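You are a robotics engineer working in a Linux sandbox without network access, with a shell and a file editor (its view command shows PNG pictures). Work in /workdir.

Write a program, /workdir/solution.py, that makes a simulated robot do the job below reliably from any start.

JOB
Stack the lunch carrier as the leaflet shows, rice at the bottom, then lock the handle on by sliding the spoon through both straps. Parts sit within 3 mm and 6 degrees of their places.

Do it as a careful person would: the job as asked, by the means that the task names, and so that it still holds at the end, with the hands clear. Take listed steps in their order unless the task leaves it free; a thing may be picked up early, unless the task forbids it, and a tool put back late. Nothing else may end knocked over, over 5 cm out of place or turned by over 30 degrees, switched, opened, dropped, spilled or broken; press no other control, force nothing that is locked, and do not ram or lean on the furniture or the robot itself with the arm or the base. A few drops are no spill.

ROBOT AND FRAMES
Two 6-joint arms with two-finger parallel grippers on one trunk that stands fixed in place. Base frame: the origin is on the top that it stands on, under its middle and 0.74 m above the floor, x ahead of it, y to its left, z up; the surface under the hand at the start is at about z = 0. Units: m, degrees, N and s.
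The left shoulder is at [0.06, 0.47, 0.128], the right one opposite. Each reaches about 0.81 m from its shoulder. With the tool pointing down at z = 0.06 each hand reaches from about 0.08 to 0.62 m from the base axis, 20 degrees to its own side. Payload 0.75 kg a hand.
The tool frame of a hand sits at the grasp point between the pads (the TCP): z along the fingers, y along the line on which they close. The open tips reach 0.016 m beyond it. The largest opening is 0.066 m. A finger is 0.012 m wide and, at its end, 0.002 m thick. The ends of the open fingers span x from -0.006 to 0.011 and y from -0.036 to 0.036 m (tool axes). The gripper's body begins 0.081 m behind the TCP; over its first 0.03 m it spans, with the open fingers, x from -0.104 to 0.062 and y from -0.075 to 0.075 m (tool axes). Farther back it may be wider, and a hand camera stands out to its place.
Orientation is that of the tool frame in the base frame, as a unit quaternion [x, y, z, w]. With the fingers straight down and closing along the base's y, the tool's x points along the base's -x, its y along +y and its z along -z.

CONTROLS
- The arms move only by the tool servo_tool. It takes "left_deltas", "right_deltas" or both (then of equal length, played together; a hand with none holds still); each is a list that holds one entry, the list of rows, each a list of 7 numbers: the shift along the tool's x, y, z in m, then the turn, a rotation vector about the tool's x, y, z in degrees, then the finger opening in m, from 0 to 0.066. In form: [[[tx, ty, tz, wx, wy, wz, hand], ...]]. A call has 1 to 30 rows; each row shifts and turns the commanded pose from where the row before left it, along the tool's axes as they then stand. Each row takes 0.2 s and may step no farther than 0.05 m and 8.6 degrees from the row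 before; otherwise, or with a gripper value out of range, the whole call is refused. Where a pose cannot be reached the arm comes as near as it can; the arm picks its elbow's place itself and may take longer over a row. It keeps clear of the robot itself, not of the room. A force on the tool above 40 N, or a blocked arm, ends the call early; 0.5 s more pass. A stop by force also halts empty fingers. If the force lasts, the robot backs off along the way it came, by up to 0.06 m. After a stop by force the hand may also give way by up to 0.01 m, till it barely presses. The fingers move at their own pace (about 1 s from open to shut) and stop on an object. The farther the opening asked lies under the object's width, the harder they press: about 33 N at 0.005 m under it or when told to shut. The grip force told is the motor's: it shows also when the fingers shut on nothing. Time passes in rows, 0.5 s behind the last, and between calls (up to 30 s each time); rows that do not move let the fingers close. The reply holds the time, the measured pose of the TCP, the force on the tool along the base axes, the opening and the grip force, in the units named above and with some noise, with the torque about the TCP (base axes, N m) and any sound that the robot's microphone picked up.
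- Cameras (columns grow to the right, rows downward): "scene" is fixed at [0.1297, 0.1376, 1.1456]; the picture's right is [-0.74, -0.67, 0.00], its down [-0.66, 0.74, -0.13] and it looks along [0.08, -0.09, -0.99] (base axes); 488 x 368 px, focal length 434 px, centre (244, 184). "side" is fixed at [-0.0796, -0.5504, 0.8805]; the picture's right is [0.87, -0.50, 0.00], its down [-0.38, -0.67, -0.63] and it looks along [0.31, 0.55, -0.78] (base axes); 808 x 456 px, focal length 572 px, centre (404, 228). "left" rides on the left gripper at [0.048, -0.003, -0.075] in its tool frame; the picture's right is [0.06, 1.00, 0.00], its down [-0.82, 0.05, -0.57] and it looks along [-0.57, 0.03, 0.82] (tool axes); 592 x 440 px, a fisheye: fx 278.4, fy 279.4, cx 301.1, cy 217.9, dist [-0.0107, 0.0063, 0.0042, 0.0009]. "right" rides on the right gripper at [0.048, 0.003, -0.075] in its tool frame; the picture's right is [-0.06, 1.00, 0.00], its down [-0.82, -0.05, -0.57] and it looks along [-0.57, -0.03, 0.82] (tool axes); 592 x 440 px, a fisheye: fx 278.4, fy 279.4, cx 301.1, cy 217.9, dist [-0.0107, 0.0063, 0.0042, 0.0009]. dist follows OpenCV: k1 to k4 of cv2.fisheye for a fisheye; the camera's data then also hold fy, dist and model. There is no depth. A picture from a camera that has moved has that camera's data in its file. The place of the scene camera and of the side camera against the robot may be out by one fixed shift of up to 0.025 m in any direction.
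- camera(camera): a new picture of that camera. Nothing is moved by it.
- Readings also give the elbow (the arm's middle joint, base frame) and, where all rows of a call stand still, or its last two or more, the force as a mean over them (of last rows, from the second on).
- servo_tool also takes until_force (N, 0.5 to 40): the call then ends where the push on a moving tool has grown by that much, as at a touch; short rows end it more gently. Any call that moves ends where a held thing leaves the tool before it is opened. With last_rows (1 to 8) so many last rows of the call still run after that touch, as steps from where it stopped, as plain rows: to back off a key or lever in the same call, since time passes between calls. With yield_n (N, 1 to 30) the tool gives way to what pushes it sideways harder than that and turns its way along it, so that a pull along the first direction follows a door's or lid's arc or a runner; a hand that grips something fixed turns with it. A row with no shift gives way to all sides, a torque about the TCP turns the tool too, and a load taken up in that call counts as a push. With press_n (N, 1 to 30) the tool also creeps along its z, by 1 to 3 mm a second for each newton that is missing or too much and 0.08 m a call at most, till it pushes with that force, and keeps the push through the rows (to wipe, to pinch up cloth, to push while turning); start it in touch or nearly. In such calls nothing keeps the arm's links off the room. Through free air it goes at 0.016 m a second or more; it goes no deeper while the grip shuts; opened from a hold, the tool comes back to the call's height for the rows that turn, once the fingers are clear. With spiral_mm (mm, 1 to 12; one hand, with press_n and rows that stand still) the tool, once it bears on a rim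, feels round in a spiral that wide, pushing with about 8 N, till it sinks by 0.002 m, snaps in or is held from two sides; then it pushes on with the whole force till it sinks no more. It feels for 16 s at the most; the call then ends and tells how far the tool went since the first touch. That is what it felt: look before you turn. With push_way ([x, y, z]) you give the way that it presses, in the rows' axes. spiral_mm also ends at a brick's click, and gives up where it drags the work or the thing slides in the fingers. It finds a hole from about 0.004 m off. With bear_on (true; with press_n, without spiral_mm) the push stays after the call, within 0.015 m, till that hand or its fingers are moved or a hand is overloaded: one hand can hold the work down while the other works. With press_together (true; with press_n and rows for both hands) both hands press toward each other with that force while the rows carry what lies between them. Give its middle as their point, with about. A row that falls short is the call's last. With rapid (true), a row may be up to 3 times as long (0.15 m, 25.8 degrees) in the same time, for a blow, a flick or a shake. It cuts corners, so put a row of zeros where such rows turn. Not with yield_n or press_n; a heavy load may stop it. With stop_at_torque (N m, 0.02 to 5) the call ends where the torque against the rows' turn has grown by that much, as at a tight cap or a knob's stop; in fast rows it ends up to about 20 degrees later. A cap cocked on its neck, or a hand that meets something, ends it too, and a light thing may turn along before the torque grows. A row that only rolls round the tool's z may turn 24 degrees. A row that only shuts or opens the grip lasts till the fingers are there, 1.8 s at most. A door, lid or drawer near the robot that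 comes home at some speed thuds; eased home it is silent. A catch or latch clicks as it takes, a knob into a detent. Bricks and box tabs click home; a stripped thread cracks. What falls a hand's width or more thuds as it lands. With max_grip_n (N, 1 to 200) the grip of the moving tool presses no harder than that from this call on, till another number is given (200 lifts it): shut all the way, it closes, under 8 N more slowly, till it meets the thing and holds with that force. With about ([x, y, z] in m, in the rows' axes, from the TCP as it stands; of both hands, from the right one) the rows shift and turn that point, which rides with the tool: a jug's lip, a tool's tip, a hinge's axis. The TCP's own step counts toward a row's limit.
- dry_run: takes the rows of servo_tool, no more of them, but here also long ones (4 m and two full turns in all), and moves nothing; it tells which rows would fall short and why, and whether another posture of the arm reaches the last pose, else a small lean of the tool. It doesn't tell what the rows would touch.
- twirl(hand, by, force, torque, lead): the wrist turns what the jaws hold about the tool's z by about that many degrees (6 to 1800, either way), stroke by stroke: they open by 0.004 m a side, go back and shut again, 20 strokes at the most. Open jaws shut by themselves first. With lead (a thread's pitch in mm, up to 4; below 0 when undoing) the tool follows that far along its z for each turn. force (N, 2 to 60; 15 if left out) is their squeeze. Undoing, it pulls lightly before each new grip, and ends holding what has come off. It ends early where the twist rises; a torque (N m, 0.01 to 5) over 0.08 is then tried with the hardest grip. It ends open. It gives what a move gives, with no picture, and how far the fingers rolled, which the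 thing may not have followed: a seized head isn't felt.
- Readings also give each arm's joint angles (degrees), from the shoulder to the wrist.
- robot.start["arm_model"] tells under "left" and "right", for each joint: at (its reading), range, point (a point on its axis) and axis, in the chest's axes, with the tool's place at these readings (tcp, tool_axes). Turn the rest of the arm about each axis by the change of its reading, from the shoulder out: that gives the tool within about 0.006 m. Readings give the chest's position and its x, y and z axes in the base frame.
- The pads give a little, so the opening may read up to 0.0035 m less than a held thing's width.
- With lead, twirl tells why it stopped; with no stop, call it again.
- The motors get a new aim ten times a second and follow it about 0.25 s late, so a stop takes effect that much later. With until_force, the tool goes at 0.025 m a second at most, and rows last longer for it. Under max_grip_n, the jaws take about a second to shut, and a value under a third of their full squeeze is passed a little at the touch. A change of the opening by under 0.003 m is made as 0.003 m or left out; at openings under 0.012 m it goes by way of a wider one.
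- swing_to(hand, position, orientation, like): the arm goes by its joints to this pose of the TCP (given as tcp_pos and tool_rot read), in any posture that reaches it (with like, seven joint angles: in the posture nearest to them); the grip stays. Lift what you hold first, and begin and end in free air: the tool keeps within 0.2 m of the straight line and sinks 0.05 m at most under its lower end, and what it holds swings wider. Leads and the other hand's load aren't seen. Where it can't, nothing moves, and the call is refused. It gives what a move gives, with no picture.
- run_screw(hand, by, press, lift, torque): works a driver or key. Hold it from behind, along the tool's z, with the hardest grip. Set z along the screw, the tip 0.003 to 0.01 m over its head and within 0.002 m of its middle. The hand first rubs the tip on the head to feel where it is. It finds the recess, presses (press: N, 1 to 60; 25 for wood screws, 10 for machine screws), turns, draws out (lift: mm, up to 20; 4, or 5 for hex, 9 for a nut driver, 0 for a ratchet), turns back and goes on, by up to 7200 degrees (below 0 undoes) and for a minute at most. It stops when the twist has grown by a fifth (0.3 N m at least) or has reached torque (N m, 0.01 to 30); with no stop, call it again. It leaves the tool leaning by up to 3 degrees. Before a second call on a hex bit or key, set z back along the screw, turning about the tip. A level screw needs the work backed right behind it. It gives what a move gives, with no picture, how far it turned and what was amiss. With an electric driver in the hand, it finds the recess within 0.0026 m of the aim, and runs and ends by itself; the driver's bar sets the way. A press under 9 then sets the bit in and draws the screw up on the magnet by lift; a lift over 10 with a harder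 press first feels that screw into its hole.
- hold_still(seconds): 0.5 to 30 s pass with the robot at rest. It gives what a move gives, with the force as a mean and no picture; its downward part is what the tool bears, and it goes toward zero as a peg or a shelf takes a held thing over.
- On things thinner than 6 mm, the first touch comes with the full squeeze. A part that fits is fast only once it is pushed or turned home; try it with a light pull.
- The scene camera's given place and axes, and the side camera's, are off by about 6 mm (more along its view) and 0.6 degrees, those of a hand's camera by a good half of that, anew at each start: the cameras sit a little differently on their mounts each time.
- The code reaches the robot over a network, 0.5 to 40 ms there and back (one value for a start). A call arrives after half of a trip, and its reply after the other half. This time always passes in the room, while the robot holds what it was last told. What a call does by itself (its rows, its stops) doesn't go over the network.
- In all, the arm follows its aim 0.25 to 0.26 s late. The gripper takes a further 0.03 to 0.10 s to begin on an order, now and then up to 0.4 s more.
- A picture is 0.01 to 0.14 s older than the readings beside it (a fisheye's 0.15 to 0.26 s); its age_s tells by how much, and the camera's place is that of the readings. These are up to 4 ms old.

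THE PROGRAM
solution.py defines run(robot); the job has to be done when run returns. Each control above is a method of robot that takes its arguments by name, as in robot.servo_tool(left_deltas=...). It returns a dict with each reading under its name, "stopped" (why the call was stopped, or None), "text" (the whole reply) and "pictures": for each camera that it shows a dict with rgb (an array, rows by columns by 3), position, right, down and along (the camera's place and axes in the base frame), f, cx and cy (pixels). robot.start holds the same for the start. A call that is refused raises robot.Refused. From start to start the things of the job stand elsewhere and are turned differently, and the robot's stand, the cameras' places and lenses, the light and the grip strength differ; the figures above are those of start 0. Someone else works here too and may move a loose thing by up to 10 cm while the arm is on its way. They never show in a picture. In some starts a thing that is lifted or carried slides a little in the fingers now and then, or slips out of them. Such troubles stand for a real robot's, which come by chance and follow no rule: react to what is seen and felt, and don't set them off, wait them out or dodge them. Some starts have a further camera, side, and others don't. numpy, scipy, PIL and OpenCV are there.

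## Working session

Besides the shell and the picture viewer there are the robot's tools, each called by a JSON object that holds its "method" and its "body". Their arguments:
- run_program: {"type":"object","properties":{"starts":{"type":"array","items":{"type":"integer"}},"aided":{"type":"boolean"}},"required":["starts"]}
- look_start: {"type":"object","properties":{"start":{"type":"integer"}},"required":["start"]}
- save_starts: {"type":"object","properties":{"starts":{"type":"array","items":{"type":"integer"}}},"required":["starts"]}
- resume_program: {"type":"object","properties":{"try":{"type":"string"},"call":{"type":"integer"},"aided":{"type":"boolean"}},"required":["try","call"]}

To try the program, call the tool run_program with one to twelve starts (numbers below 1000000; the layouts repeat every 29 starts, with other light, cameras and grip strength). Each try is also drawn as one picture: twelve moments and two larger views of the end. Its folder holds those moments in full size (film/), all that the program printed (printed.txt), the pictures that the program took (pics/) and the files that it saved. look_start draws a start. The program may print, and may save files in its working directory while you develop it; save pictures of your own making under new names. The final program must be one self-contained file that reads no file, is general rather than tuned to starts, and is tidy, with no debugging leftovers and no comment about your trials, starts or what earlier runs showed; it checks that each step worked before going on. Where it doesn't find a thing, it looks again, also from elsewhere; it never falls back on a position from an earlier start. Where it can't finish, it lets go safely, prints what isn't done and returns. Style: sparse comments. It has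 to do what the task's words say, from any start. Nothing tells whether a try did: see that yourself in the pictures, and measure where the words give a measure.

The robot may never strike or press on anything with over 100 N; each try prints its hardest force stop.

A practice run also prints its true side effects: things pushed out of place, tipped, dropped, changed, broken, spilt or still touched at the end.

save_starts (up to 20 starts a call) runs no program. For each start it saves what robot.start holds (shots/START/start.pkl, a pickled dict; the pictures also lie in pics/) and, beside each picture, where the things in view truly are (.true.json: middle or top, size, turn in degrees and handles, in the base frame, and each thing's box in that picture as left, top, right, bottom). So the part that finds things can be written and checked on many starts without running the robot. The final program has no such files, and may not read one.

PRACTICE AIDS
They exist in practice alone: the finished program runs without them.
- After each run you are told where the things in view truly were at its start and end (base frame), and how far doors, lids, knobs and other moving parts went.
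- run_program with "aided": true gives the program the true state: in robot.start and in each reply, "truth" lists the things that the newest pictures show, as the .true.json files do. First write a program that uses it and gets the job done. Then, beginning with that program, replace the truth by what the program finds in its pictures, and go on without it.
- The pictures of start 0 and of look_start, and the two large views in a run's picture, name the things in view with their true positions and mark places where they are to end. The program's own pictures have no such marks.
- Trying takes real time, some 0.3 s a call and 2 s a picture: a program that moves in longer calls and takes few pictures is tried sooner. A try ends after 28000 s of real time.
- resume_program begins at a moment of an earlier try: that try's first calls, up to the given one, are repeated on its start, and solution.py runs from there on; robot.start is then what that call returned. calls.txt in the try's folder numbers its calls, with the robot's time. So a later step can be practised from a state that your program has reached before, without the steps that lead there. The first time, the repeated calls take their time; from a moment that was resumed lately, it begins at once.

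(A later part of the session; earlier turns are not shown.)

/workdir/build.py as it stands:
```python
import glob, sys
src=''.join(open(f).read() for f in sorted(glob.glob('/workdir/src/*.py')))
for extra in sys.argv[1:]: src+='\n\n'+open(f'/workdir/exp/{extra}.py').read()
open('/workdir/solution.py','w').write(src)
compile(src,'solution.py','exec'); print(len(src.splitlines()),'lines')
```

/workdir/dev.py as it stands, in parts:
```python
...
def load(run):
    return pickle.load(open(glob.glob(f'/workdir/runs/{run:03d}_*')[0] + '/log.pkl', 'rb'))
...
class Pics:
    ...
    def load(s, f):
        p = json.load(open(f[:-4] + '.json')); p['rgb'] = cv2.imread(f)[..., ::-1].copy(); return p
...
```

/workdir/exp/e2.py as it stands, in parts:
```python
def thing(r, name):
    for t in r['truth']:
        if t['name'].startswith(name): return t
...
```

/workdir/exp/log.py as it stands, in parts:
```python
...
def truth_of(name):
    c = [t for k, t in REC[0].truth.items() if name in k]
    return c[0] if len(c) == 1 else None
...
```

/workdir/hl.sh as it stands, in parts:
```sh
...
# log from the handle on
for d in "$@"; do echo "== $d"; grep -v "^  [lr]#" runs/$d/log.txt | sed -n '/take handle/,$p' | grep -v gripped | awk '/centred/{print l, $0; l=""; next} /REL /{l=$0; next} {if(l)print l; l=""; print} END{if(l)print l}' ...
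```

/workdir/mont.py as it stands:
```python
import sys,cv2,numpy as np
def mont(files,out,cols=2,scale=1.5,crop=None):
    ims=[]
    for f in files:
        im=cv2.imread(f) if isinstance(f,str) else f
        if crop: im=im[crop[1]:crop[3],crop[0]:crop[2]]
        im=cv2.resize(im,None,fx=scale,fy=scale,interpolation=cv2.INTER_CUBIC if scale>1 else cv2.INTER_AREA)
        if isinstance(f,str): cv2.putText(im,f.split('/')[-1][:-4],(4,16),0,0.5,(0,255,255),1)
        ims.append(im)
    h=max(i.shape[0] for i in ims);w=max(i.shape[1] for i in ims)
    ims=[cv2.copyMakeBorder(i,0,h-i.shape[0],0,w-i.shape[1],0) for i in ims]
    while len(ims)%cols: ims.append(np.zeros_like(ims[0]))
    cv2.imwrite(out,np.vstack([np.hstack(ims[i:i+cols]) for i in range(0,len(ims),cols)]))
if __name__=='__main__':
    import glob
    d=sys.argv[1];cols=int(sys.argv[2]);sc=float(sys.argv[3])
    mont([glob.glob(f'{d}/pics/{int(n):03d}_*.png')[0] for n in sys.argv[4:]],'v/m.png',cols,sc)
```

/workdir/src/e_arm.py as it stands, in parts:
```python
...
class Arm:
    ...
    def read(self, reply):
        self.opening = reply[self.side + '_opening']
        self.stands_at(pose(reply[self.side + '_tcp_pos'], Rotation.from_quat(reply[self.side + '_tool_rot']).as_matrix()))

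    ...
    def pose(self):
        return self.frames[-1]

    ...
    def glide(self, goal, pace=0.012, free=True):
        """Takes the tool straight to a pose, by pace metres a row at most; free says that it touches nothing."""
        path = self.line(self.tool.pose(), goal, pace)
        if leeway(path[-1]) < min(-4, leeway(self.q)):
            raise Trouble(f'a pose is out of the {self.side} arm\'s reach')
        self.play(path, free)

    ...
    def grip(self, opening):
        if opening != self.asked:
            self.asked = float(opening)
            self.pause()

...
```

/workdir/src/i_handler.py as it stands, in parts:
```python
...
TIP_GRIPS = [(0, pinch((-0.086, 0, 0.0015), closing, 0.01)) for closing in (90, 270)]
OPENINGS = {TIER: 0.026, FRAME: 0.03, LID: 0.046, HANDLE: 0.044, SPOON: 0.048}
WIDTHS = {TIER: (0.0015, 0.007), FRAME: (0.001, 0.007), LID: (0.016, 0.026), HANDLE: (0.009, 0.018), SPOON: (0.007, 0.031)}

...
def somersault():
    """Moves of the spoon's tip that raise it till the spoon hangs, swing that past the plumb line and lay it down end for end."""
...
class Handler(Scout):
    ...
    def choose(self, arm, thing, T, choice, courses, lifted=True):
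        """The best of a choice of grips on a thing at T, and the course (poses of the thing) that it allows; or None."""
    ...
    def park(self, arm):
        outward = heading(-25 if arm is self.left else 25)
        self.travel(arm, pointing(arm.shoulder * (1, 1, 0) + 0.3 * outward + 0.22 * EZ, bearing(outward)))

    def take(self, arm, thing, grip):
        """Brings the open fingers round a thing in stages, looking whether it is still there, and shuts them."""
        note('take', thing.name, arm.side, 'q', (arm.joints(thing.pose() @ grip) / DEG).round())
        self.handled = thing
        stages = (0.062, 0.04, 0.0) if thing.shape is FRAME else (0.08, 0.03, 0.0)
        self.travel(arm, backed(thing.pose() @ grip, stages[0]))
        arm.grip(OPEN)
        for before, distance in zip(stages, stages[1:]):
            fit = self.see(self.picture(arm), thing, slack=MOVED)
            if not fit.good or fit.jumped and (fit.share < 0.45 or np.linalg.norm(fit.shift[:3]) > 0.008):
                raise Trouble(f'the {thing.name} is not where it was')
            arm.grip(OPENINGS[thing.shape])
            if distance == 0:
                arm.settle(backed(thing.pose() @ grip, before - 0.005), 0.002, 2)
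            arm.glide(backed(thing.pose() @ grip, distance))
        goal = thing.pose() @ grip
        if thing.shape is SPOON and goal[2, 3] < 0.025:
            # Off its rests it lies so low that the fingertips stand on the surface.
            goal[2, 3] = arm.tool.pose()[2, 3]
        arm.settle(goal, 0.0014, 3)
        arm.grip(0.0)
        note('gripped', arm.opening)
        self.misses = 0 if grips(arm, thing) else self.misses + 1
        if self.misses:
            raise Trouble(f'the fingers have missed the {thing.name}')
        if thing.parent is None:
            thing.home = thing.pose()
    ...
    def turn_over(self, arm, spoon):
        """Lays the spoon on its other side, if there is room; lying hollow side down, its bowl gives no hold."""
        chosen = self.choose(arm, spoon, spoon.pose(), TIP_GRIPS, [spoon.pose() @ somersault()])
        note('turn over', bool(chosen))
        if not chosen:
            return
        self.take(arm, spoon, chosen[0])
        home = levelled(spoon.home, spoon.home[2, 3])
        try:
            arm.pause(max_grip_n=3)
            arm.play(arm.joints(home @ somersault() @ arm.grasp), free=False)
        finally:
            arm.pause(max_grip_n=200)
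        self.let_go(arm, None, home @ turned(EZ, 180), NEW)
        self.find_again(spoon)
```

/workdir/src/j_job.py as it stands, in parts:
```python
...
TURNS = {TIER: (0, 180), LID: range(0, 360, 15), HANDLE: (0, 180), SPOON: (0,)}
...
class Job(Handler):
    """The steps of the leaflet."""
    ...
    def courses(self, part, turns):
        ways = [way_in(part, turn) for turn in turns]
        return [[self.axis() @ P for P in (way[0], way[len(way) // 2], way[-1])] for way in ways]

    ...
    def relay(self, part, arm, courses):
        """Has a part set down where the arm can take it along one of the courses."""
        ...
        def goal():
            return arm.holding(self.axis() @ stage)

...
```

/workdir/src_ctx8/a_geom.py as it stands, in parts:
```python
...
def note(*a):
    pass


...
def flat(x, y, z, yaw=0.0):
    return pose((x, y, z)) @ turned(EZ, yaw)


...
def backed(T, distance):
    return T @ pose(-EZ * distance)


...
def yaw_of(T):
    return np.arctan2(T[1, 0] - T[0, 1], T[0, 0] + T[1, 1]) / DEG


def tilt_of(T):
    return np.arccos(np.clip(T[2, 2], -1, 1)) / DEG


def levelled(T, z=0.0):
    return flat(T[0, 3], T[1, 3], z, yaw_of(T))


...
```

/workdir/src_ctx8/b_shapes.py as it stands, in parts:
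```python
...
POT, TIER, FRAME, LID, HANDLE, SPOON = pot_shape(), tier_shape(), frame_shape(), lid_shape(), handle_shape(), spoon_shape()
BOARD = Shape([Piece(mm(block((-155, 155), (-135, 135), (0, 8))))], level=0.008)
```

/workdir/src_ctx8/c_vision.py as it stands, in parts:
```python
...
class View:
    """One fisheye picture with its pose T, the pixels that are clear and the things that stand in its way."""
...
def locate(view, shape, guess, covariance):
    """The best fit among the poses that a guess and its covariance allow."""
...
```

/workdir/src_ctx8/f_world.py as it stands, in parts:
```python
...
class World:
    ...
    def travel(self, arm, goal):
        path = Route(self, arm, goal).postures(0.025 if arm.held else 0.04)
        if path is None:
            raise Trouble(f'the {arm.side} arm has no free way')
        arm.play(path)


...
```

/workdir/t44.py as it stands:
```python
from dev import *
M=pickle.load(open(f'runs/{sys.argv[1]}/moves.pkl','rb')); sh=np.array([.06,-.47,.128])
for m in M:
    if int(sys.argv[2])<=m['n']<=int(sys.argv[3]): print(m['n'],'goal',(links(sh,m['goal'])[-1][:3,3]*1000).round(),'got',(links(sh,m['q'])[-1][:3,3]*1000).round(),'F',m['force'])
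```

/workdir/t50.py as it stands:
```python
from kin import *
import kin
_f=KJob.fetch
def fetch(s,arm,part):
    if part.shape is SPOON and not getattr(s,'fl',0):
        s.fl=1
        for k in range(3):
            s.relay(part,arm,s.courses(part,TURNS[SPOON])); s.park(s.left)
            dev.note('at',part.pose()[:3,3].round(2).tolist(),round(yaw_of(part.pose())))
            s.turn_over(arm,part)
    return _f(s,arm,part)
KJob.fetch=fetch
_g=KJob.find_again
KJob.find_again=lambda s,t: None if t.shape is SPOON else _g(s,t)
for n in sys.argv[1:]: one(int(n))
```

```bash
cd /workdir && python t44.py 034_start2944 406 530; python -c "
from mont import mont
import glob
fs=sorted(glob.glob('runs/034_start2944/pics/*side.png'))[1:]
mont(fs,'v/m.png',4,1.0,(330,90,730,380))
"
```

```text
406 goal [ 335. -604.  224.] got [ 336. -605.  222.] F [-0.9, 0.3, 0.7]
407 goal [ 456. -241.  114.] got [ 458. -242.  118.] F [-3.6, -2.5, -1.0]
411 goal [ 457. -241.   63.] got [ 456. -241.   67.] F [0.8, 0.1, 1.9]
413 goal [ 457. -241.   58.] got [ 456. -241.   59.] F [-0.6, 0.1, 2.2]
414 goal [ 457. -241.   33.] got [ 458. -241.   34.] F [1.0, 0.1, 2.2]
415 goal [ 457. -241.   33.] got [ 456. -240.   33.] F [1.1, 1.5, 1.1]
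417 goal [ 455. -240.   83.] got [ 456. -240.   83.] F [0.3, 1.0, -2.5]
419 goal [ 322. -221.   91.] got [ 323. -223.   93.] F [2.6, 3.0, -1.2]
420 goal [ 325. -234.   25.] got [ 326. -233.   29.] F [0.2, 0.0, 1.4]
422 goal [ 327. -235.   60.] got [ 326. -234.   63.] F [0.4, -0.6, -2.2]
424 goal [ 336. -604.  223.] got [ 336. -604.  224.] F [2.0, -1.1, 0.0]
425 goal [ 296. -126.  103.] got [ 296. -125.  107.] F [-2.7, -3.7, -1.4]
429 goal [ 295. -124.   53.] got [ 297. -124.   55.] F [0.3, 0.4, 0.8]
431 goal [ 295. -123.   47.] got [ 295. -125.   47.] F [-0.9, -1.6, 0.5]
432 goal [ 295. -124.   22.] got [ 297. -123.   26.] F [-0.6, -0.2, 9.2]
433 goal [ 295. -124.   26.] got [ 296. -123.   26.] F [2.4, 3.9, -1.1]
434 goal [ 295. -124.   26.] got [ 295. -124.   26.] F [1.7, 2.8, -0.5]
460 goal [ 347. -307.   24.] got [ 350. -307.   28.] F [0.3, 0.1, 1.8]
463 goal [ 349. -308.   59.] got [ 350. -308.   61.] F [0.9, -0.2, -3.3]
464 goal [ 320. -229.  190.] got [ 320. -229.  193.] F [3.6, 1.1, 1.0]
467 goal [ 315. -239.  222.] got [ 314. -239.  223.] F [-0.5, -0.4, -2.9]
469 goal [ 368. -236.  184.] got [ 367. -237.  187.] F [-3.2, -1.4, -1.9]
471 goal [ 336. -604.  223.] got [ 336. -604.  222.] F [0.5, 0.4, 0.9]
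472 goal [ 300. -136.  101.] got [ 301. -137.  103.] F [0.3, 0.4, 1.8]
475 goal [ 298. -131.   51.] got [ 301. -131.   54.] F [0.0, 0.6, 2.8]
477 goal [ 298. -130.   46.] got [ 299. -130.   48.] F [0.1, 0.0, 1.5]
478 goal [ 298. -130.   21.] got [ 299. -130.   25.] F [-0.8, -2.4, 13.5]
483 goal [ 301. -126.   73.] got [ 301. -127.   72.] F [-0.3, -0.4, -1.7]
484 goal [ 153. -891.  167.] got [ 154. -891.  163.] F [-0.1, 3.5, -0.1]
486 goal [ 322. -215.  182.] got [ 322. -215.  185.] F [2.7, 3.1, 0.2]
489 goal [ 365. -261.  205.] got [ 365. -261.  206.] F [-0.8, -0.5, -2.4]
491 goal [ 280. -250.  192.] got [ 281. -250.  193.] F [3.1, 1.0, 1.5]
493 goal [ 340. -346.  222.] got [ 341. -346.  224.] F [-3.2, -0.2, -2.4]
494 goal [ 335. -603.  223.] got [ 335. -604.  222.] F [2.2, -1.7, 0.0]
495 goal [ 316. -174.  101.] got [ 318. -174.  103.] F [-1.9, -3.1, 0.0]
498 goal [ 315. -171.   53.] got [ 316. -171.   55.] F [0.0, 0.1, 2.5]
500 goal [ 315. -170.   48.] got [ 316. -170.   49.] F [-0.1, 0.7, 1.9]
501 goal [ 315. -169.   22.] got [ 315. -170.   25.] F [-1.2, -2.1, 7.1]
503 goal [ 314. -169.   75.] got [ 316. -171.   74.] F [0.3, 1.2, -3.1]
505 goal [ 323. -204.   82.] got [ 324. -203.   84.] F [2.6, 3.4, -1.5]
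506 goal [ 320. -194.   26.] got [ 322. -194.   28.] F [0.8, 0.4, 1.1]
508 goal [ 322. -195.   59.] got [ 322. -195.   61.] F [-0.5, 0.2, -2.8]
510 goal [ 336. -604.  223.] got [ 336. -603.  221.] F [-2.8, 1.4, -1.3]
511 goal [ 313. -153.  102.] got [ 314. -155.  103.] F [-2.6, -3.3, -0.2]
515 goal [ 312. -152.   52.] got [ 313. -152.   54.] F [1.0, 0.4, 1.4]
517 goal [ 312. -151.   47.] got [ 313. -151.   47.] F [0.2, 0.7, 1.7]
518 goal [ 312. -150.   22.] got [ 313. -150.   25.] F [-0.7, -0.6, 13.7]
519 goal [ 312. -151.   25.] got [ 313. -150.   25.] F [2.6, 2.8, 0.5]
520 goal [ 312. -151.   25.] got [ 312. -151.   25.] F [1.8, 2.3, -2.1]
525 goal [ 312. -152.   73.] got [ 311. -153.   71.] F [0.7, 0.2, -2.9]
526 goal [ 366. -716.  163.] got [ 365. -717.  161.] F [1.1, 0.2, 1.2]
528 goal [ 345. -197.  193.] got [ 345. -197.  195.] F [0.4, 1.0, -1.0]
```

View /workdir/v/m.png

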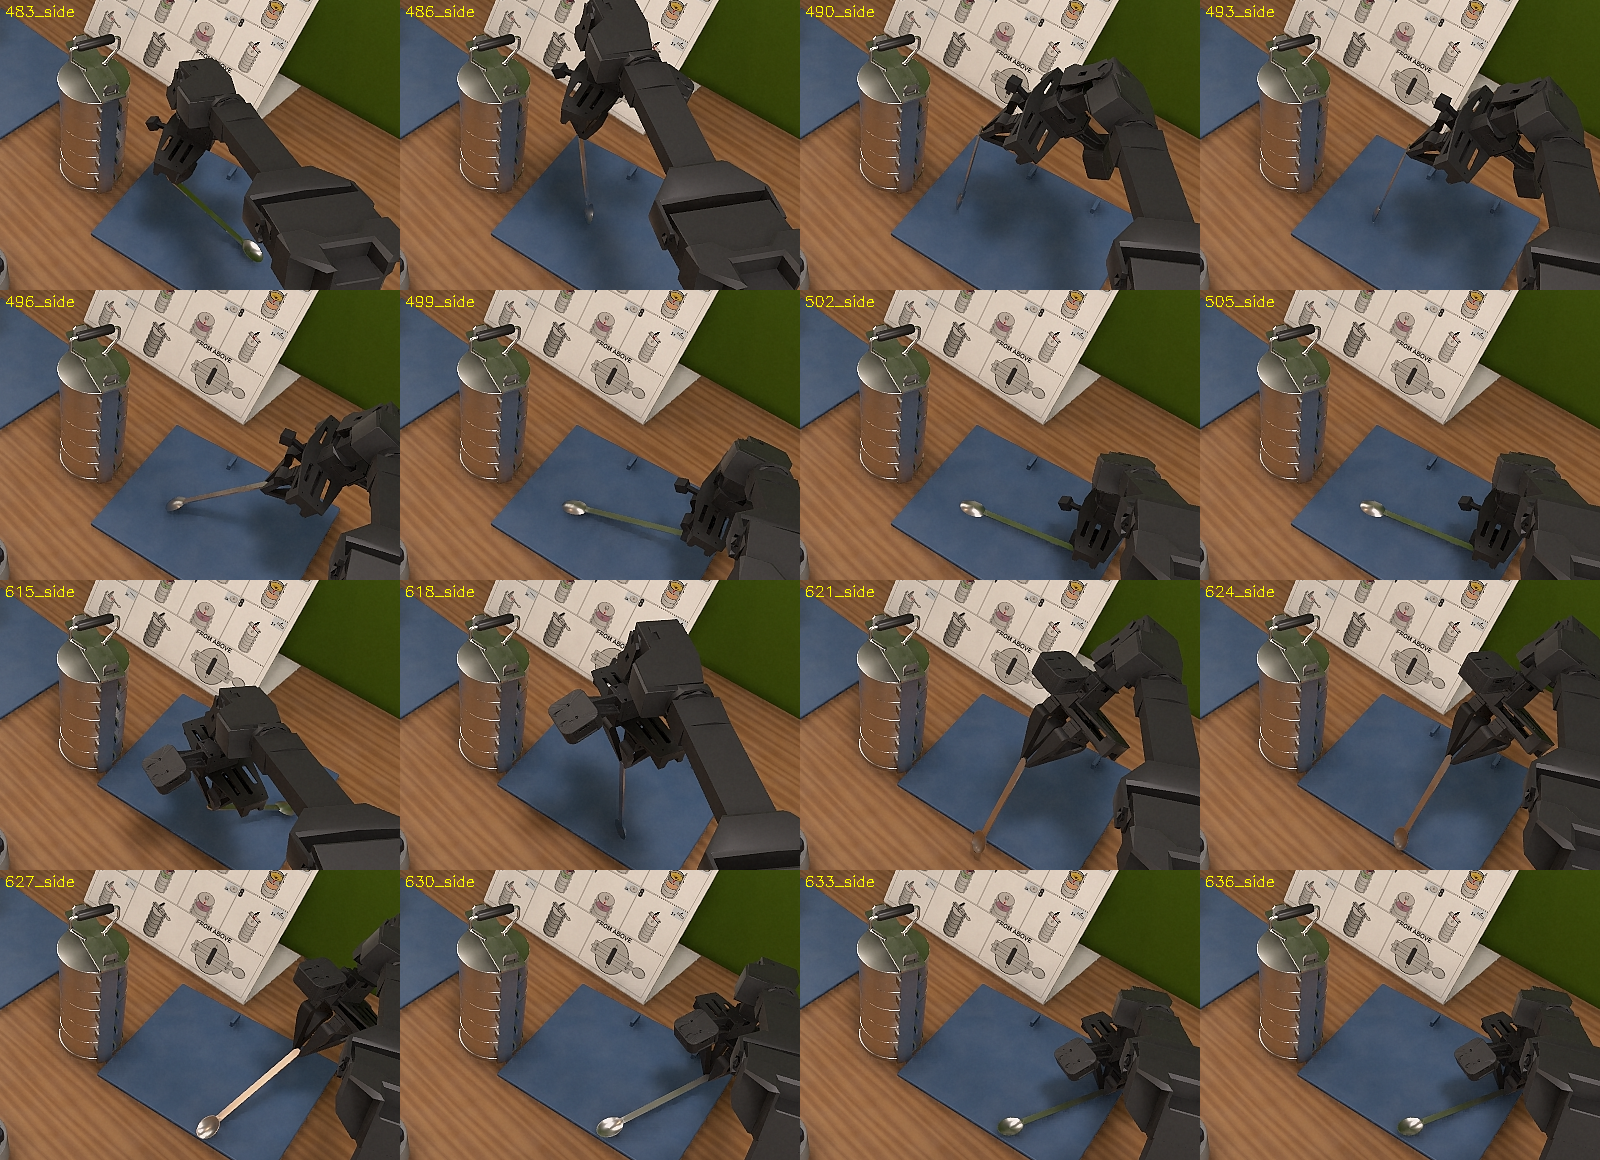

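```bash
cd /workdir && export OMP_NUM_THREADS=1 OPENBLAS_NUM_THREADS=1 && cat > t51.py <<'E'
from dev import *
d=sys.argv[1]; B=flat(*map(float,sys.argv[2].split(',')[:2]),0,float(sys.argv[2].split(',')[2])); first=int(sys.argv[3]); last=int(sys.argv[4])
calls=[l.split() for l in open(f'runs/{d}/calls.txt') if l[0].isdigit()]; cams=[int(c[0]) for c in calls if c[3]=='camera']
fs=[f for f in sorted(glob.glob(f'runs/{d}/pics/*.png'),key=lambda f:int(f.split('/')[-1].split('_')[0])) if '/000_' not in f]
print(len(cams),len(fs))
M={m['n']:m for m in pickle.load(open(f'runs/{d}/moves.pkl','rb'))}
ev={int(l[1:].split()[0]):l.strip().split('] ')[1][:30] for l in open(f'runs/{d}/log.txt') if l[0]=='[' and 'gripped' in l}
def loadp(f):
    p = json.load(open(f[:-4] + '.json')); p['rgb'] = cv2.imread(f)[..., ::-1].copy(); return p
prev=first
for n,f in zip(cams,fs):
    if not first<=n<=last or 'right' not in f: continue
    v=View(loadp(f))
    for k in ev:
        if prev<=k<n: print('   ',k,ev[k],'Fz before',M[max(j for j in M if j<=k)]['force'][2])
    prev=n
    if v.T[2,3]<.17 or v.T[2,2]>-.5: continue
    fit=locate(v,BOARD,B,np.diag(np.r_[.015,.015,.004,.02,.02,.08]**2))
    if fit.share>.3 and fit.extent>120: B=levelled(fit.T); print(n,(B[:2,3]*1e3).round(),round(yaw_of(B)),end=' | ')
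E
python t51.py 034_start2944 .34,-.195,-82 405 620; echo; python t51.py 034_start2947 .34,-.194,-88 360 700 | cut -c1-260
```

```text
260 260
409 [ 348. -203.] -78 |     416 gripped 0.0089 Fz before 1.1
427 [ 353. -181.] -77 |     435 gripped 0.0089 Fz before -0.5
438 [ 356. -182.] -78 | 441 [ 362. -184.] -78 | 444 [ 365. -190.] -79 | 447 [ 362. -198.] -78 | 450 [ 353. -199.] -79 | 466 [ 356. -196.] -79 | 468 [ 358. -199.] -79 | 470 [ 350. -195.] -79 | 473 [ 353. -182.] -77 |     479 gripped 0.0 Fz before 13.5
488 [ 362. -188.] -79 | 490 [ 361. -198.] -80 | 492 [ 357. -187.] -79 | 496 [ 357. -180.] -78 |     502 gripped 0.0089 Fz before 7.1
513 [ 373. -171.] -78 |     521 gripped 0.0 Fz before -2.1
530 [ 379. -178.] -79 | 532 [ 373. -182.] -80 | 534 [ 376. -182.] -80 | 538 [ 366. -175.] -78 |     544 gripped 0.0089 Fz before 3.1
556 [ 380. -167.] -78 |     562 gripped 0.0089 Fz before 15.9
565 [ 391. -155.] -79 | 577 [ 387. -171.] -79 | 593 [ 395. -169.] -80 | 595 [ 390. -167.] -79 | 597 [ 393. -161.] -79 | 601 [ 389. -153.] -79 |     607 gripped 0.0281 Fz before 1.4
614 [ 398. -144.] -81 | 617 [ 398. -144.] -81 | 620 [ 398. -144.] -81 | 
289 289
389 [ 333. -198.] -90 | 395 [ 343. -193.] -90 |     401 gripped 0.0088 Fz before 2.3
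413 [ 344. -195.] -89 |     419 gripped 0.0088 Fz before 19.1
422 [ 351. -184.] -91 | 450 [ 354. -182.] -91 | 452 [ 355. -187.] -92 | 454 [ 357. -188.] -92 | 457 [ 348. -184.] -91 |     464 gripped 0.0 Fz before 1.9
473 [ 348. -188.] -91 | 475 [ 344. -187.] -91 | 477 [ 351. -191.] -91 | 481 [ 349. -184.] -91 |     487 gripped 0.0088 Fz before 11.0
499 [ 356. -174.] -91 |     506 gripped 0.0 Fz before 14.4
515 [ 365. -174.] -91 | 517 [ 364. -174.] -90 | 519 [ 361. -170.] -90 | 524 [ 358. -173.] -90 |     530 gripped 0.0088 Fz before 8.2
    549 gripped 0.0088 Fz before 28.7
580 [ 372. -161.] -83 | 582 [ 371. -168.] -84 | 584 [ 373. -169.] -84 | 587 [ 376. -161.] -83 |     595 gripped 0.0283 Fz before -2.3
610 [ 376. -158.] -83 | 612 [ 378. -161.] -83 | 614 [ 381. -159.] -84 | 617 [ 377. -162.] -83 |     623 gripped 0.0283 Fz before 1.4
630 [ 382. -169.] -84 | 633 [ 382. -169.] -84 | 636 [ 382. -169.] -84 | 639 [ 381. -169.] -84 | 642 [ 381. -169.] -84 | 645 [ 381. -169.] -84 | 648 [ 380. -169.] -84 | 651 [ 380. -168.] -84 | 654 [ 377. -168.] -84 | 662 [ 377. -168.] -84 | 668 [ 377. -168.] -8
```

```bash
cd /workdir && grep "REL lid\|REL beetroot" runs/034_start2944/log.txt | sed 's/ frame t0.*//' | tail -14; cat > t52.py <<'E'
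import glob,re,numpy as np
np.set_printoptions(precision=2,suppress=True)
for name in ('rice','sambar','kootu','beans','beetroot','lid'):
  R=[]
  for d in sorted(glob.glob('runs/0[23]*_start*')):
    try: L=open(d+'/log.txt').read()
    except FileNotFoundError: continue
    m=re.findall(r'REL %s est (\[.*?\]) y\S+ t\S+ true (\[.*?\])'%name,L); sp=re.findall(r'REL spoon est \[(\S+?),',L)
    if len(m)<3 or not sp: continue
    s=-np.sign(float(sp[0])); R.append([[np.array(eval(x))[:2]*s for x in k] for k in m[-3:]])
  R=np.array(R); print(name,len(R))
  for i,n in enumerate(('last stage','pushed','released')): print('   ',n,'est',R[:,i,0].mean(0),R[:,i,0].std(0),'true',R[:,i,1].mean(0),R[:,i,1].std(0),'err sd',(R[:,i,1]-R[:,i,0]).std(0),'top',np.sort(np.linalg.norm(R[:,i,1],axis=1))[-4:])
E
python t52.py
```

```text
[301 591s] REL beetroot est [-0.6,0.4,279.1] y-0.1 t0.3 true [-0.4,0.9,279.0] y0 t0
[304 597s] REL beetroot est [-0.4,-0.1,247.4] y0.1 t0.6 true [0.0,0.0,247.0] y0 t0
[307 605s] REL beetroot est [-0.1,-1.2,198.8] y0.2 t0.2 true [0.4,-0.9,199.0] y0 t0
[310 609s] REL beetroot est [-0.1,-0.2,186.9] y0.1 t0.3 true [0.0,0.0,187.0] y0 t1
[314 614s] REL beetroot est [-0.1,-0.4,186.3] y0.3 t0.2 true [0.0,0.0,187.0] y0 t0
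[335 657s] REL lid est [-1.4,0.3,268.6] y-75.6 t0.5 true [-1.7,1.5,267.0] y-66 t0
[338 659s] REL lid est [-0.5,-1.2,270.6] y-75.4 t0.2 true [-0.4,0.9,269.0] y-66 t1
[344 665s] REL lid est [-0.9,-0.4,270.3] y-74.9 t0.4 true [-0.8,1.8,269.0] y-65 t1
[347 672s] REL lid est [-0.6,-1.7,226.5] y-75.9 t0.9 true [-0.5,-1.3,225.0] y-66 t1
[350 674s] REL lid est [-1.0,0.6,226.7] y-75.2 t0.4 true [-0.8,1.8,226.0] y-65 t1
[353 678s] REL lid est [0.4,0.3,217.3] y-75.1 t0.3 true [0.5,1.3,216.0] y-65 t0
[357 682s] REL lid est [-1.1,1.0,217.0] y-75.0 t0.4 true [-0.8,1.8,216.0] y-65 t0
rice 32
    last stage est [-0.17 -0.15] [0.62 0.53] true [-0.48 -0.07] [0.69 0.77] err sd [0.45 0.46] top [1.39 1.97 2.19 2.2 ]
    pushed est [-0.41 -0.55] [0.38 0.51] true [-0.63 -0.58] [0.49 0.64] err sd [0.48 0.48] top [1.43 1.43 1.43 1.97]
    released est [-0.03 -0.37] [0.42 0.37] true [-0.57 -0.52] [0.52 0.59] err sd [0.4  0.45] top [1.39 1.39 1.43 1.43]
sambar 32
    last stage est [-0.18 -0.17] [0.46 0.47] true [-0.54 -0.31] [0.59 0.65] err sd [0.48 0.46] top [1.39 1.97 2.02 2.27]
    pushed est [-0.76 -0.7 ] [0.59 0.56] true [-1.17 -0.91] [0.74 0.77] err sd [0.5  0.42] top [2.27 2.27 3.05 3.19]
    released est [-0.61 -0.64] [0.55 0.54] true [-0.96 -0.82] [0.63 0.78] err sd [0.48 0.45] top [2.27 2.27 2.27 2.27]
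kootu 32
    last stage est [-0.19 -0.03] [0.4 0.5] true [-0.54 -0.07] [0.58 0.64] err sd [0.46 0.36] top [1.39 1.39 1.43 2.2 ]
    pushed est [-0.5  -0.72] [0.52 0.54] true [-0.97 -0.96] [0.69 0.65] err sd [0.41 0.45] top [2.27 2.27 2.27 3.19]
    released est [-0.37 -0.71] [0.5  0.53] true [-1.01 -0.97] [0.61 0.64] err sd [0.48 0.32] top [2.27 2.27 2.27 2.27]
beans 32
    last stage est [0.09 0.06] [0.49 0.52] true [-0.3   0.07] [0.77 0.78] err sd [0.53 0.56] top [1.39 1.97 2.27 2.27]
    pushed est [-0.35 -0.55] [0.56 0.52] true [-0.76 -0.53] [0.78 0.69] err sd [0.39 0.55] top [2.02 2.2  2.27 2.28]
    released est [-0.25 -0.58] [0.48 0.46] true [-0.77 -0.57] [0.75 0.68] err sd [0.43 0.51] top [2.02 2.2  2.27 2.28]
beetroot 32
    last stage est [-0.12 -0.11] [0.52 0.61] true [-0.41 -0.07] [0.69 0.67] err sd [0.59 0.56] top [1.43 1.43 1.97 2.2 ]
    pushed est [-0.24 -0.23] [0.59 0.48] true [-0.58 -0.15] [0.8  0.73] err sd [0.49 0.51] top [1.97 2.02 2.2  2.82]
    released est [-0.22 -0.31] [0.6  0.46] true [-0.57 -0.18] [0.8  0.73] err sd [0.55 0.52] top [1.97 2.02 2.2  2.82]
lid 28
    last stage est [-0.18  0.21] [0.47 0.55] true [-0.33  0.39] [1.05 0.87] err sd [0.79 0.81] top [1.97 2.2  2.27 2.27]
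    pushed est [-0.01 -0.19] [0.84 0.7 ] true [-0.21 -0.15] [1.02 0.95] err sd [0.69 0.71] top [2.2  2.2  2.2  2.82]
    released est [-0.38 -0.32] [0.9  0.84] true [-0.32 -0.15] [0.9  1.04] err sd [0.72 0.6 ] top [2.2  2.2  2.2  2.21]
```

```bash
cd /workdir && export OMP_NUM_THREADS=1 OPENBLAS_NUM_THREADS=1 && python - <<'E'
import ed
def sub(p,a,b): ed.sub(p,(a,b))
f='src/i_handler.py'
sub(f,'''        self.travel(arm, backed(thing.pose() @ grip, stages[0]))
''','''        # Off its rests the spoon lies so low that the fingertips stand on the board, which they drag along as they shut.
        low = thing.shape is SPOON and (thing.pose() @ grip)[2, 3] < 0.025
        opening = STEM_OPENING if low and grip[0, 3] < 0.05 else OPENINGS[thing.shape]
        self.travel(arm, backed(thing.pose() @ grip, stages[0]))
''')
sub(f,'''            arm.grip(OPENINGS[thing.shape])
            if distance == 0:''','''            arm.grip(opening if distance == 0 else OPENINGS[thing.shape])
            if distance == 0:''')
sub(f,'''            arm.glide(backed(thing.pose() @ grip, distance))
''','''            arm.glide(backed(thing.pose() @ grip, distance), free=distance > 0 or not low)
''')
sub(f,'''        if thing.shape is SPOON and goal[2, 3] < 0.025:
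            # Off its rests it lies so low that the fingertips stand on the surface.
''','''        if low:
''')
sub(f,'''WIDTHS = {''','''STEM_OPENING = 0.02
WIDTHS = {''')
sub(f,'''        chosen = self.choose(arm, spoon, spoon.pose(), TIP_GRIPS, [spoon.pose() @ somersault()])
''','''        home = levelled(spoon.pose(), spoon.pose()[2, 3] + 0.003)
        chosen = self.choose(arm, spoon, home, TIP_GRIPS, [home @ somersault()])
''')
sub(f,'''        home = levelled(spoon.home, spoon.home[2, 3])
''','')
sub(f,"note('turn over', bool(chosen))","note('turn over', bool(chosen), home[:3, 3].round(3), round(yaw_of(home)))")
E
cat > exp/flip.py <<'E'
# dev only: the test itself turns the spoon upside down before it is fetched
_fetch = Job.fetch; FL = [1]
def fetch(s, arm, part):
    if part.shape is SPOON and FL[0]:
        s.relay(part, arm, s.courses(part, TURNS[SPOON])); s.park(s.left); FL[0] = 0
        note('FAULT flip'); s.turn_over(arm, part); note('FAULT flipped')
    return _fetch(s, arm, part)
Job.fetch = fetch
_take = Job.take
def take(s, arm, thing, grip):
    if thing.shape is SPOON: note('board', REC[0].truth['draining board R']['centre'], 'spoon est', thing.pose()[:3, 3].round(3), round(tilt_of(thing.pose())), truth_of('spoon')['centre'], truth_of('spoon')['tilt'])
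    return _take(s, arm, thing, grip)
Job.take = take
E
(python t50.py 0 3 > /tmp/a.txt & python t50.py 13 17 > /tmp/b.txt; wait); cat /tmp/a.txt /tmp/b.txt | sed 's/ rows.*hand:r//' | cut -c1-150; python build.py rec log flip; sed -n '/def take/,/def slacks/p' src/i_handler.py
```

```text
0 ok 17s spoo:r at [0.32, -0.24, 0.01] 161 turn over True [ 0.32  -0.24   0.015] 161 spoo:r spoo:r at [0.3, -0.22, 0.01] 106 turn over True [ 0.3   -0
3 ok 17s spoo:r at [0.33, -0.24, 0.01] 130 turn over True [ 0.33  -0.24   0.015] 130 spoo:r spoo:r at [0.33, -0.24, 0.01] -50 turn over True [ 0.33  -
13 ok 16s spoo:r at [0.32, -0.24, 0.01] -48 turn over True [ 0.32  -0.24   0.015] -48 spoo:r spoo:r at [0.32, -0.23, 0.01] -17 turn over True [ 0.32  
17 ok 16s spoo:r at [0.33, -0.24, 0.01] 100 turn over True [ 0.33  -0.24   0.015] 100 spoo:r spoo:r at [0.33, -0.24, 0.01] 130 turn over True [ 0.33  
1957 lines
    def take(self, arm, thing, grip):
        """Brings the open fingers round a thing in stages, looking whether it is still there, and shuts them."""
        note('take', thing.name, arm.side, 'q', (arm.joints(thing.pose() @ grip) / DEG).round())
        self.handled = thing
        stages = (0.062, 0.04, 0.0) if thing.shape is FRAME else (0.08, 0.03, 0.0)
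        # Off its rests the spoon lies so low that the fingertips stand on the board, which they drag along as they shut.
        low = thing.shape is SPOON and (thing.pose() @ grip)[2, 3] < 0.025
        opening = STEM_OPENING if low and grip[0, 3] < 0.05 else OPENINGS[thing.shape]
        self.travel(arm, backed(thing.pose() @ grip, stages[0]))
        arm.grip(OPEN)
        for before, distance in zip(stages, stages[1:]):
            fit = self.see(self.picture(arm), thing, slack=MOVED)
            if not fit.good or fit.jumped and (fit.share < 0.45 or np.linalg.norm(fit.shift[:3]) > 0.008):
                raise Trouble(f'the {thing.name} is not where it was')
            arm.grip(opening if distance == 0 else OPENINGS[thing.shape])
            if distance == 0:
                arm.settle(backed(thing.pose() @ grip, before - 0.005), 0.002, 2)
            arm.glide(backed(thing.pose() @ grip, distance), free=distance > 0 or not low)
        goal = thing.pose() @ grip
        if low:
            goal[2, 3] = arm.tool.pose()[2, 3]
        arm.settle(goal, 0.0014, 3)
        arm.grip(0.0)
        note('gripped', arm.opening)
        self.misses = 0 if grips(arm, thing) else self.misses + 1
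        if self.misses:
            raise Trouble(f'the fingers have missed the {thing.name}')
        if thing.parent is None:
            thing.home = thing.pose()
        arm.held, arm.grasp, arm.pivot = thing, grip, carry(grip, (PAD, 0, 0.006))
        thing.put(arm.tool, thing.pose(), BUILT)
        thing.loosen(SLID, arm.pivot)

    def slacks(self, thing):
```

{"method": "run_program", "body": {"starts": [2947,2948,2943,2944], "aided": true}}

```text
start 2947: the program ran to its end; ended at 1467 s after 742 calls; force stops 0; side effects: none; picture: runs/035_start2947/film.png
truly, at the start (base frame, m): carrier frame middle [0.333, 0.097, 0.124], turned -72.0 degrees; rice tier middle [0.412, 0.276, 0.031], turned -87.0 degrees; sambar tier middle [0.222, -0.1, 0.031], turned -6.0 degrees; kootu tier middle [0.285, 0.452, 0.031], turned -125.0 degrees; beans tier middle [0.23, 0.269, 0.031], turned 120.0 degrees; beetroot tier middle [0.476, 0.499, 0.029], turned 154.0 degrees; carrier lid middle [0.265, -0.338, 0.02], turned -16.0 degrees; carrier handle middle [0.361, -0.072, 0.037], turned 98.0 degrees; locking spoon middle [0.449, -0.228, 0.019], turned -88.0 degrees; draining board middle [0.34, -0.194, 0.01], turned -88.0 degrees; lunch carrier leaflet middle [0.615, 0.158, 0.133], turned -84.0 degrees; draining board middle [0.336, 0.352, 0.004], turned -87.0 degrees
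truly, at the end (base frame, m): carrier frame middle [0.27, 0.043, 0.124], turned -113.0 degrees; rice tier middle [0.27, 0.043, 0.027], turned -113.0 degrees; sambar tier middle [0.271, 0.042, 0.067], turned -113.0 degrees; kootu tier middle [0.27, 0.042, 0.107], turned -113.0 degrees; beans tier middle [0.27, 0.043, 0.147], turned -113.0 degrees; beetroot tier middle [0.27, 0.043, 0.187], turned -113.0 degrees; carrier lid middle [0.27, 0.044, 0.216], turned 50.0 degrees; carrier handle middle [0.27, 0.042, 0.258], turned 67.0 degrees; locking spoon middle [0.262, 0.021, 0.231], turned -113.0 degrees; draining board middle [0.336, 0.352, 0.004], turned -87.0 degrees; draining board middle [0.391, -0.178, 0.01], turned -83.0 degrees; lunch carrier leaflet middle [0.615, 0.158, 0.133], turned -84.0 degrees
the spoon is not seen in the fingers
the spoon is not seen in the fingers
the spoon is not seen in the fingers
the spoon is not seen in the fingers
the spoon is not seen in the fingers
the spoon is not seen in the fingers
the fingers have missed the spoon
the fingers have missed the spoon
the carrier is stacked and locked

start 2948: the program ran to its end; ended at 1186 s after 638 calls; force stops 0; side effects: none; picture: runs/035_start2948/film.png
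truly, at the start (base frame, m): carrier frame middle [0.247, 0.076, 0.124], turned 98.0 degrees; rice tier middle [0.407, 0.255, 0.031], turned -90.0 degrees; sambar tier middle [0.206, -0.079, 0.03], turned 179.0 degrees; kootu tier middle [0.26, 0.444, 0.031], turned -44.0 degrees; beans tier middle [0.236, 0.246, 0.031], turned 58.0 degrees; beetroot tier middle [0.476, 0.482, 0.03], turned 37.0 degrees; carrier lid middle [0.26, -0.314, 0.02], turned 93.0 degrees; carrier handle middle [0.385, -0.115, 0.037], turned -90.0 degrees; locking spoon middle [0.453, -0.222, 0.019], turned -90.0 degrees; lunch carrier leaflet middle [0.614, 0.119, 0.133], turned -94.0 degrees; draining board middle [0.345, -0.185, 0.01], turned -90.0 degrees; draining board middle [0.335, 0.335, 0.004], turned -90.0 degrees
truly, at the end (base frame, m): carrier frame middle [0.284, 0.053, 0.124], turned 66.0 degrees; rice tier middle [0.284, 0.052, 0.027], turned -114.0 degrees; sambar tier middle [0.284, 0.051, 0.067], turned -114.0 degrees; kootu tier middle [0.284, 0.051, 0.107], turned 66.0 degrees; beans tier middle [0.284, 0.051, 0.147], turned 66.0 degrees; beetroot tier middle [0.284, 0.052, 0.187], turned -114.0 degrees; carrier lid middle [0.284, 0.052, 0.216], turned 160.0 degrees; carrier handle middle [0.284, 0.054, 0.258], turned -114.0 degrees; locking spoon middle [0.275, 0.032, 0.231], turned -114.0 degrees; draining board middle [0.335, 0.335, 0.004], turned -90.0 degrees; draining board middle [0.345, -0.184, 0.01], turned -89.0 degrees; lunch carrier leaflet middle [0.614, 0.119, 0.133], turned -94.0 degrees
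the fingers have missed the spoon
the fingers have missed the spoon
the spoon does not sit in its place
the carrier is stacked and locked

start 2943: the program ran to its end; ended at 1403 s after 738 calls; force stops 0; side effects: none; picture: runs/035_start2943/film.png
truly, at the start (base frame, m): carrier frame middle [0.272, 0.084, 0.124], turned 111.0 degrees; rice tier middle [0.417, 0.265, 0.031], turned -90.0 degrees; sambar tier middle [0.283, -0.088, 0.031], turned -94.0 degrees; kootu tier middle [0.239, 0.505, 0.03], turned 24.0 degrees; beans tier middle [0.196, 0.263, 0.029], turned 89.0 degrees; beetroot tier middle [0.463, 0.434, 0.031], turned 65.0 degrees; carrier lid middle [0.24, -0.251, 0.02], turned 56.0 degrees; carrier handle middle [0.394, -0.106, 0.037], turned -94.0 degrees; locking spoon middle [0.455, -0.218, 0.019], turned -94.0 degrees; lunch carrier leaflet middle [0.625, 0.097, 0.133], turned -86.0 degrees; draining board middle [0.349, -0.173, 0.01], turned -94.0 degrees; draining board middle [0.345, 0.345, 0.004], turned -90.0 degrees
truly, at the end (base frame, m): carrier frame middle [0.28, 0.07, 0.124], turned 68.0 degrees; rice tier middle [0.28, 0.069, 0.027], turned -113.0 degrees; sambar tier middle [0.28, 0.069, 0.067], turned 68.0 degrees; kootu tier middle [0.28, 0.068, 0.107], turned -112.0 degrees; beans tier middle [0.279, 0.069, 0.147], turned -112.0 degrees; beetroot tier middle [0.28, 0.069, 0.187], turned 68.0 degrees; carrier lid middle [0.28, 0.069, 0.216], turned -71.0 degrees; carrier handle middle [0.279, 0.069, 0.258], turned -112.0 degrees; locking spoon middle [0.27, 0.048, 0.231], turned -112.0 degrees; draining board middle [0.345, 0.345, 0.004], turned -90.0 degrees; draining board middle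 [0.352, -0.169, 0.01], turned -93.0 degrees; lunch carrier leaflet middle [0.625, 0.097, 0.133], turned -86.0 degrees
the sambar is not where it was
the fingers have missed the spoon
the fingers have missed the spoon
the fingers have missed the spoon
the fingers have missed the spoon
the carrier is stacked and locked

start 2944: the program ran to its end; ended at 1485 s after 816 calls; force stops 1, the hardest at 46 N; side effects: none; picture: runs/035_start2944/film.png
truly, at the start (base frame, m): carrier frame middle [0.251, 0.074, 0.124], turned 24.0 degrees; rice tier middle [0.412, 0.242, 0.031], turned -105.0 degrees; sambar tier middle [0.225, -0.143, 0.031], turned -178.0 degrees; kootu tier middle [0.309, 0.511, 0.03], turned -6.0 degrees; beans tier middle [0.26, 0.272, 0.031], turned -92.0 degrees; beetroot tier middle [0.481, 0.469, 0.03], turned -87.0 degrees; carrier lid middle [0.357, -0.345, 0.02], turned 8.0 degrees; carrier handle middle [0.369, -0.12, 0.037], turned -82.0 degrees; locking spoon middle [0.452, -0.216, 0.019], turned -82.0 degrees; draining board middle [0.34, -0.195, 0.01], turned -82.0 degrees; lunch carrier leaflet middle [0.639, 0.102, 0.133], turned -91.0 degrees; draining board middle [0.334, 0.35, 0.004], turned -92.0 degrees
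truly, at the end (base frame, m): carrier frame middle [0.287, 0.038, 0.124], turned 67.0 degrees; rice tier middle [0.287, 0.037, 0.027], turned -113.0 degrees; sambar tier middle [0.287, 0.038, 0.067], turned 67.0 degrees; kootu tier middle [0.287, 0.037, 0.107], turned 66.0 degrees; beans tier middle [0.286, 0.038, 0.147], turned 66.0 degrees; beetroot tier middle [0.287, 0.038, 0.187], turned 67.0 degrees; carrier lid middle [0.286, 0.038, 0.216], turned -58.0 degrees; carrier handle middle [0.287, 0.039, 0.258], turned -113.0 degrees; locking spoon middle [0.278, 0.019, 0.231], turned -113.0 degrees; draining board middle [0.334, 0.35, 0.004], turned -92.0 degrees; draining board middle [0.359, -0.167, 0.01], turned -81.0 degrees; lunch carrier leaflet middle [0.639, 0.102, 0.133], turned -91.0 degrees
the beetroot is not where it was
the fingers have missed the spoon
the right arm stopped in row 1 (right hand): the force on the tool passed its limit at 46 N (the readings are from after the stop); the commanded pose is now the measured one
the fingers have missed the spoon
the right arm stopped in row 9 (right hand): the held thing left the tool; the commanded pose is now the measured one
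the fingers have missed the spoon
the carrier is stacked and locked
```

```bash
cd /workdir && for s in 2947 2944 2943; do echo == $s; grep -v "^  " runs/035_start$s/log.txt | sed -n '/] board/,$p' | grep -v "take \|REL\|centred\|search" | sed 's/ [0-9]*s\]/]/' | cut -c1-110; done; python t44.py 035_start2944 470 530 | awk '{gsub(/[][,]/," "); if ($NF>8 || $NF<-8) print}'
```

```text
== 2947
[356] board [0.34,-0.194,0.01] spoon est [ 0.451 -0.229  0.018] 0 [0.449,-0.228,0.019] 0
[365] gripped 0.0088
[374] FAULT flip
[374] turn over True [ 0.311 -0.24   0.014] 102
[374] board [0.34,-0.194,0.01] spoon est [ 0.311 -0.24   0.011] 2 [0.31,-0.242,0.01] 2
[385] gripped 0.0088
[399] FAULT flipped
[400] board [0.34,-0.194,0.01] spoon est [ 0.311 -0.238  0.007] 1 [0.31,-0.238,0.012] 180
[409] gripped 0.0175
[411] TROUBLE the spoon is not seen in the fingers
[424] board [0.348,-0.191,0.01] spoon est [ 0.33  -0.231  0.008] 1 [0.328,-0.232,0.012] 180
[434] gripped 0.0128
[436] TROUBLE the spoon is not seen in the fingers
[449] board [0.347,-0.191,0.01] spoon est [ 0.33  -0.229  0.008] 1 [0.329,-0.231,0.012] 180
[457] gripped 0.0142
[459] TROUBLE the spoon is not seen in the fingers
[472] board [0.355,-0.188,0.01] spoon est [ 0.343 -0.226  0.007] 1 [0.342,-0.227,0.012] 180
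[480] gripped 0.0137
[482] TROUBLE the spoon is not seen in the fingers
[495] board [0.362,-0.186,0.01] spoon est [ 0.358 -0.223  0.007] 1 [0.357,-0.225,0.012] 180
[503] gripped 0.0119
[505] TROUBLE the spoon is not seen in the fingers
[518] board [0.369,-0.184,0.01] spoon est [ 0.37  -0.222  0.007] 0 [0.369,-0.222,0.012] 180
[526] gripped 0.0191
[528] TROUBLE the spoon is not seen in the fingers
[541] board [0.378,-0.18,0.01] spoon est [ 0.379 -0.214  0.009] 2 [0.377,-0.215,0.012] 180
[549] gripped 0.0
[549] TROUBLE the fingers have missed the spoon
[565] board [0.385,-0.18,0.01] spoon est [ 0.387 -0.211  0.008] 2 [0.385,-0.213,0.012] 180
[575] gripped 0.0088
[584] board [0.386,-0.181,0.01] spoon est [ 0.319 -0.221  0.009] 0 [0.316,-0.219,0.012] 180
[595] gripped 0.0
[595] TROUBLE the fingers have missed the spoon
[610] board [0.386,-0.181,0.01] spoon est [ 0.316 -0.219  0.008] 1 [0.315,-0.219,0.012] 180
[619] gripped 0.0088
[627] turn over True [ 0.31  -0.23   0.012] -136
[627] board [0.39,-0.178,0.01] spoon est [ 0.31  -0.23   0.009] 1 [0.309,-0.229,0.012] 180
[637] gripped 0.0088
[654] board [0.39,-0.178,0.01] spoon est [ 0.309 -0.231  0.011] 1 [0.307,-0.232,0.009] 3
[663] gripped 0.0088
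[671] board [0.391,-0.178,0.01] spoon est [ 0.313 -0.253  0.012] 3 [0.311,-0.252,0.01] 2
[681] gripped 0.0283
[742] end real 1503 cpu 315
== 2944
[405] board [0.34,-0.195,0.01] spoon est [ 0.444 -0.214  0.02 ] 0 [0.452,-0.216,0.019] 0
[414] gripped 0.0089
[423] FAULT flip
[423] turn over True [ 0.3   -0.249  0.017] 132
[423] board [0.34,-0.195,0.01] spoon est [ 0.3   -0.249  0.014] 3 [0.308,-0.252,0.01] 2
[436] gripped 0.0089
[450] FAULT flipped
[451] board [0.34,-0.195,0.01] spoon est [ 0.299 -0.25   0.008] 1 [0.307,-0.253,0.012] 180
[460] gripped 0.0
[460] TROUBLE the fingers have missed the spoon
[475] board [0.345,-0.189,0.01] spoon est [ 0.31  -0.24   0.009] 1 [0.319,-0.244,0.012] 180
[484] gripped 0.0089
[493] board [0.349,-0.184,0.01] spoon est [ 0.322 -0.229  0.01 ] 1 [0.331,-0.232,0.012] 180
[502] STOP stopped in row 1 (right hand): the force on the tool passed its limit at 46 N (the readings are fro
[502] TROUBLE the right arm stopped in row 1 (right hand): the force on the tool passed its limit at 46 N (the
[516] board [0.352,-0.177,0.01] spoon est [ 0.328 -0.223  0.007] 1 [0.335,-0.225,0.012] 180
[525] gripped 0.0
[525] TROUBLE the fingers have missed the spoon
[540] board [0.352,-0.177,0.01] spoon est [ 0.328 -0.225  0.007] 0 [0.335,-0.227,0.012] 180
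[549] gripped 0.0089
[550] STOP stopped in row 9 (right hand): the held thing left the tool; the commanded pose is now the measured
[550] TROUBLE the right arm stopped in row 9 (right hand): the held thing left the tool; the commanded pose is
[563] board [0.355,-0.173,0.01] spoon est [ 0.33  -0.227  0.008] 1 [0.338,-0.228,0.012] 180
[572] gripped 0.0
[572] TROUBLE the fingers have missed the spoon
[587] board [0.355,-0.173,0.01] spoon est [ 0.331 -0.227  0.007] 1 [0.339,-0.23,0.012] 180
[596] gripped 0.0089
[605] turn over True [ 0.34  -0.248  0.013] -22
[605] board [0.357,-0.169,0.01] spoon est [ 0.34  -0.248  0.01 ] 0 [0.35,-0.252,0.012] 180
[615] gripped 0.0089
[630] board [0.359,-0.167,0.01] spoon est [ 0.339 -0.248  0.014] 0 [0.348,-0.251,0.01] 2
[638] gripped 0.0278
[727] gripped 0.0116
[754] gripped 0.0127
[787] gripped 0.0119
[816] end real 1621 cpu 318
== 2943
[414] board [0.349,-0.173,0.01] spoon est [ 0.455 -0.218  0.021] 0 [0.455,-0.218,0.019] 0
[426] gripped 0.0087
[435] FAULT flip
[435] turn over True [ 0.122 -0.182  0.01 ] 138
[435] board [0.349,-0.173,0.01] spoon est [ 0.122 -0.182  0.007] 3 [0.122,-0.184,0.002] 2
[448] gripped 0.0087
[462] FAULT flipped
[463] board [0.349,-0.173,0.01] spoon est [ 0.122 -0.185  0.002] 2 [0.122,-0.188,0.004] 180
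[472] gripped 0.0
[472] TROUBLE the fingers have missed the spoon
[488] board [0.349,-0.173,0.01] spoon est [ 0.12  -0.188 -0.   ] 1 [0.119,-0.189,0.004] 180
[497] gripped 0.0087
[506] board [0.349,-0.173,0.01] spoon est [ 0.122 -0.131  0.   ] 0 [0.118,-0.134,0.004] 180
[520] gripped 0.0
[520] TROUBLE the fingers have missed the spoon
[535] board [0.349,-0.173,0.01] spoon est [ 0.116 -0.117 -0.001] 1 [0.114,-0.119,0.004] 180
[545] gripped 0.0087
[554] turn over False [ 0.122 -0.131  0.004] -40
[555] board [0.349,-0.173,0.01] spoon est [ 0.122 -0.131  0.001] 1 [0.119,-0.132,0.004] 180
[565] gripped 0.0
[565] TROUBLE the fingers have missed the spoon
[581] board [0.349,-0.173,0.01] spoon est [ 0.12 -0.13  0.  ] 1 [0.119,-0.131,0.004] 180
[590] gripped 0.0087
[598] board [0.349,-0.173,0.01] spoon est [ 0.32  -0.22   0.011] 0 [0.323,-0.222,0.012] 180
[609] gripped 0.0
[609] TROUBLE the fingers have missed the spoon
[624] board [0.349,-0.174,0.01] spoon est [ 0.323 -0.219  0.008] 1 [0.324,-0.221,0.012] 180
[633] gripped 0.0087
[642] turn over True [ 0.311 -0.233  0.012] 133
[642] board [0.349,-0.172,0.01] spoon est [ 0.311 -0.233  0.009] 1 [0.309,-0.233,0.012] 180
[652] gripped 0.009
[667] board [0.352,-0.169,0.01] spoon est [ 0.309 -0.232  0.017] 4 [0.31,-0.235,0.01] 2
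[676] gripped 0.0283
[738] end real 1466 cpu 298
483 goal   331. -255.   23.  got   331. -255.   25.  F  -1.1  -0.5  9.2 
501 goal   257. -201.   23.  got   258. -201.   25.  F  -0.2  0.0  10.3 
523 goal   260. -197.   22.  got   261. -195.   25.  F  -2.6  -1.9  11.9 
```

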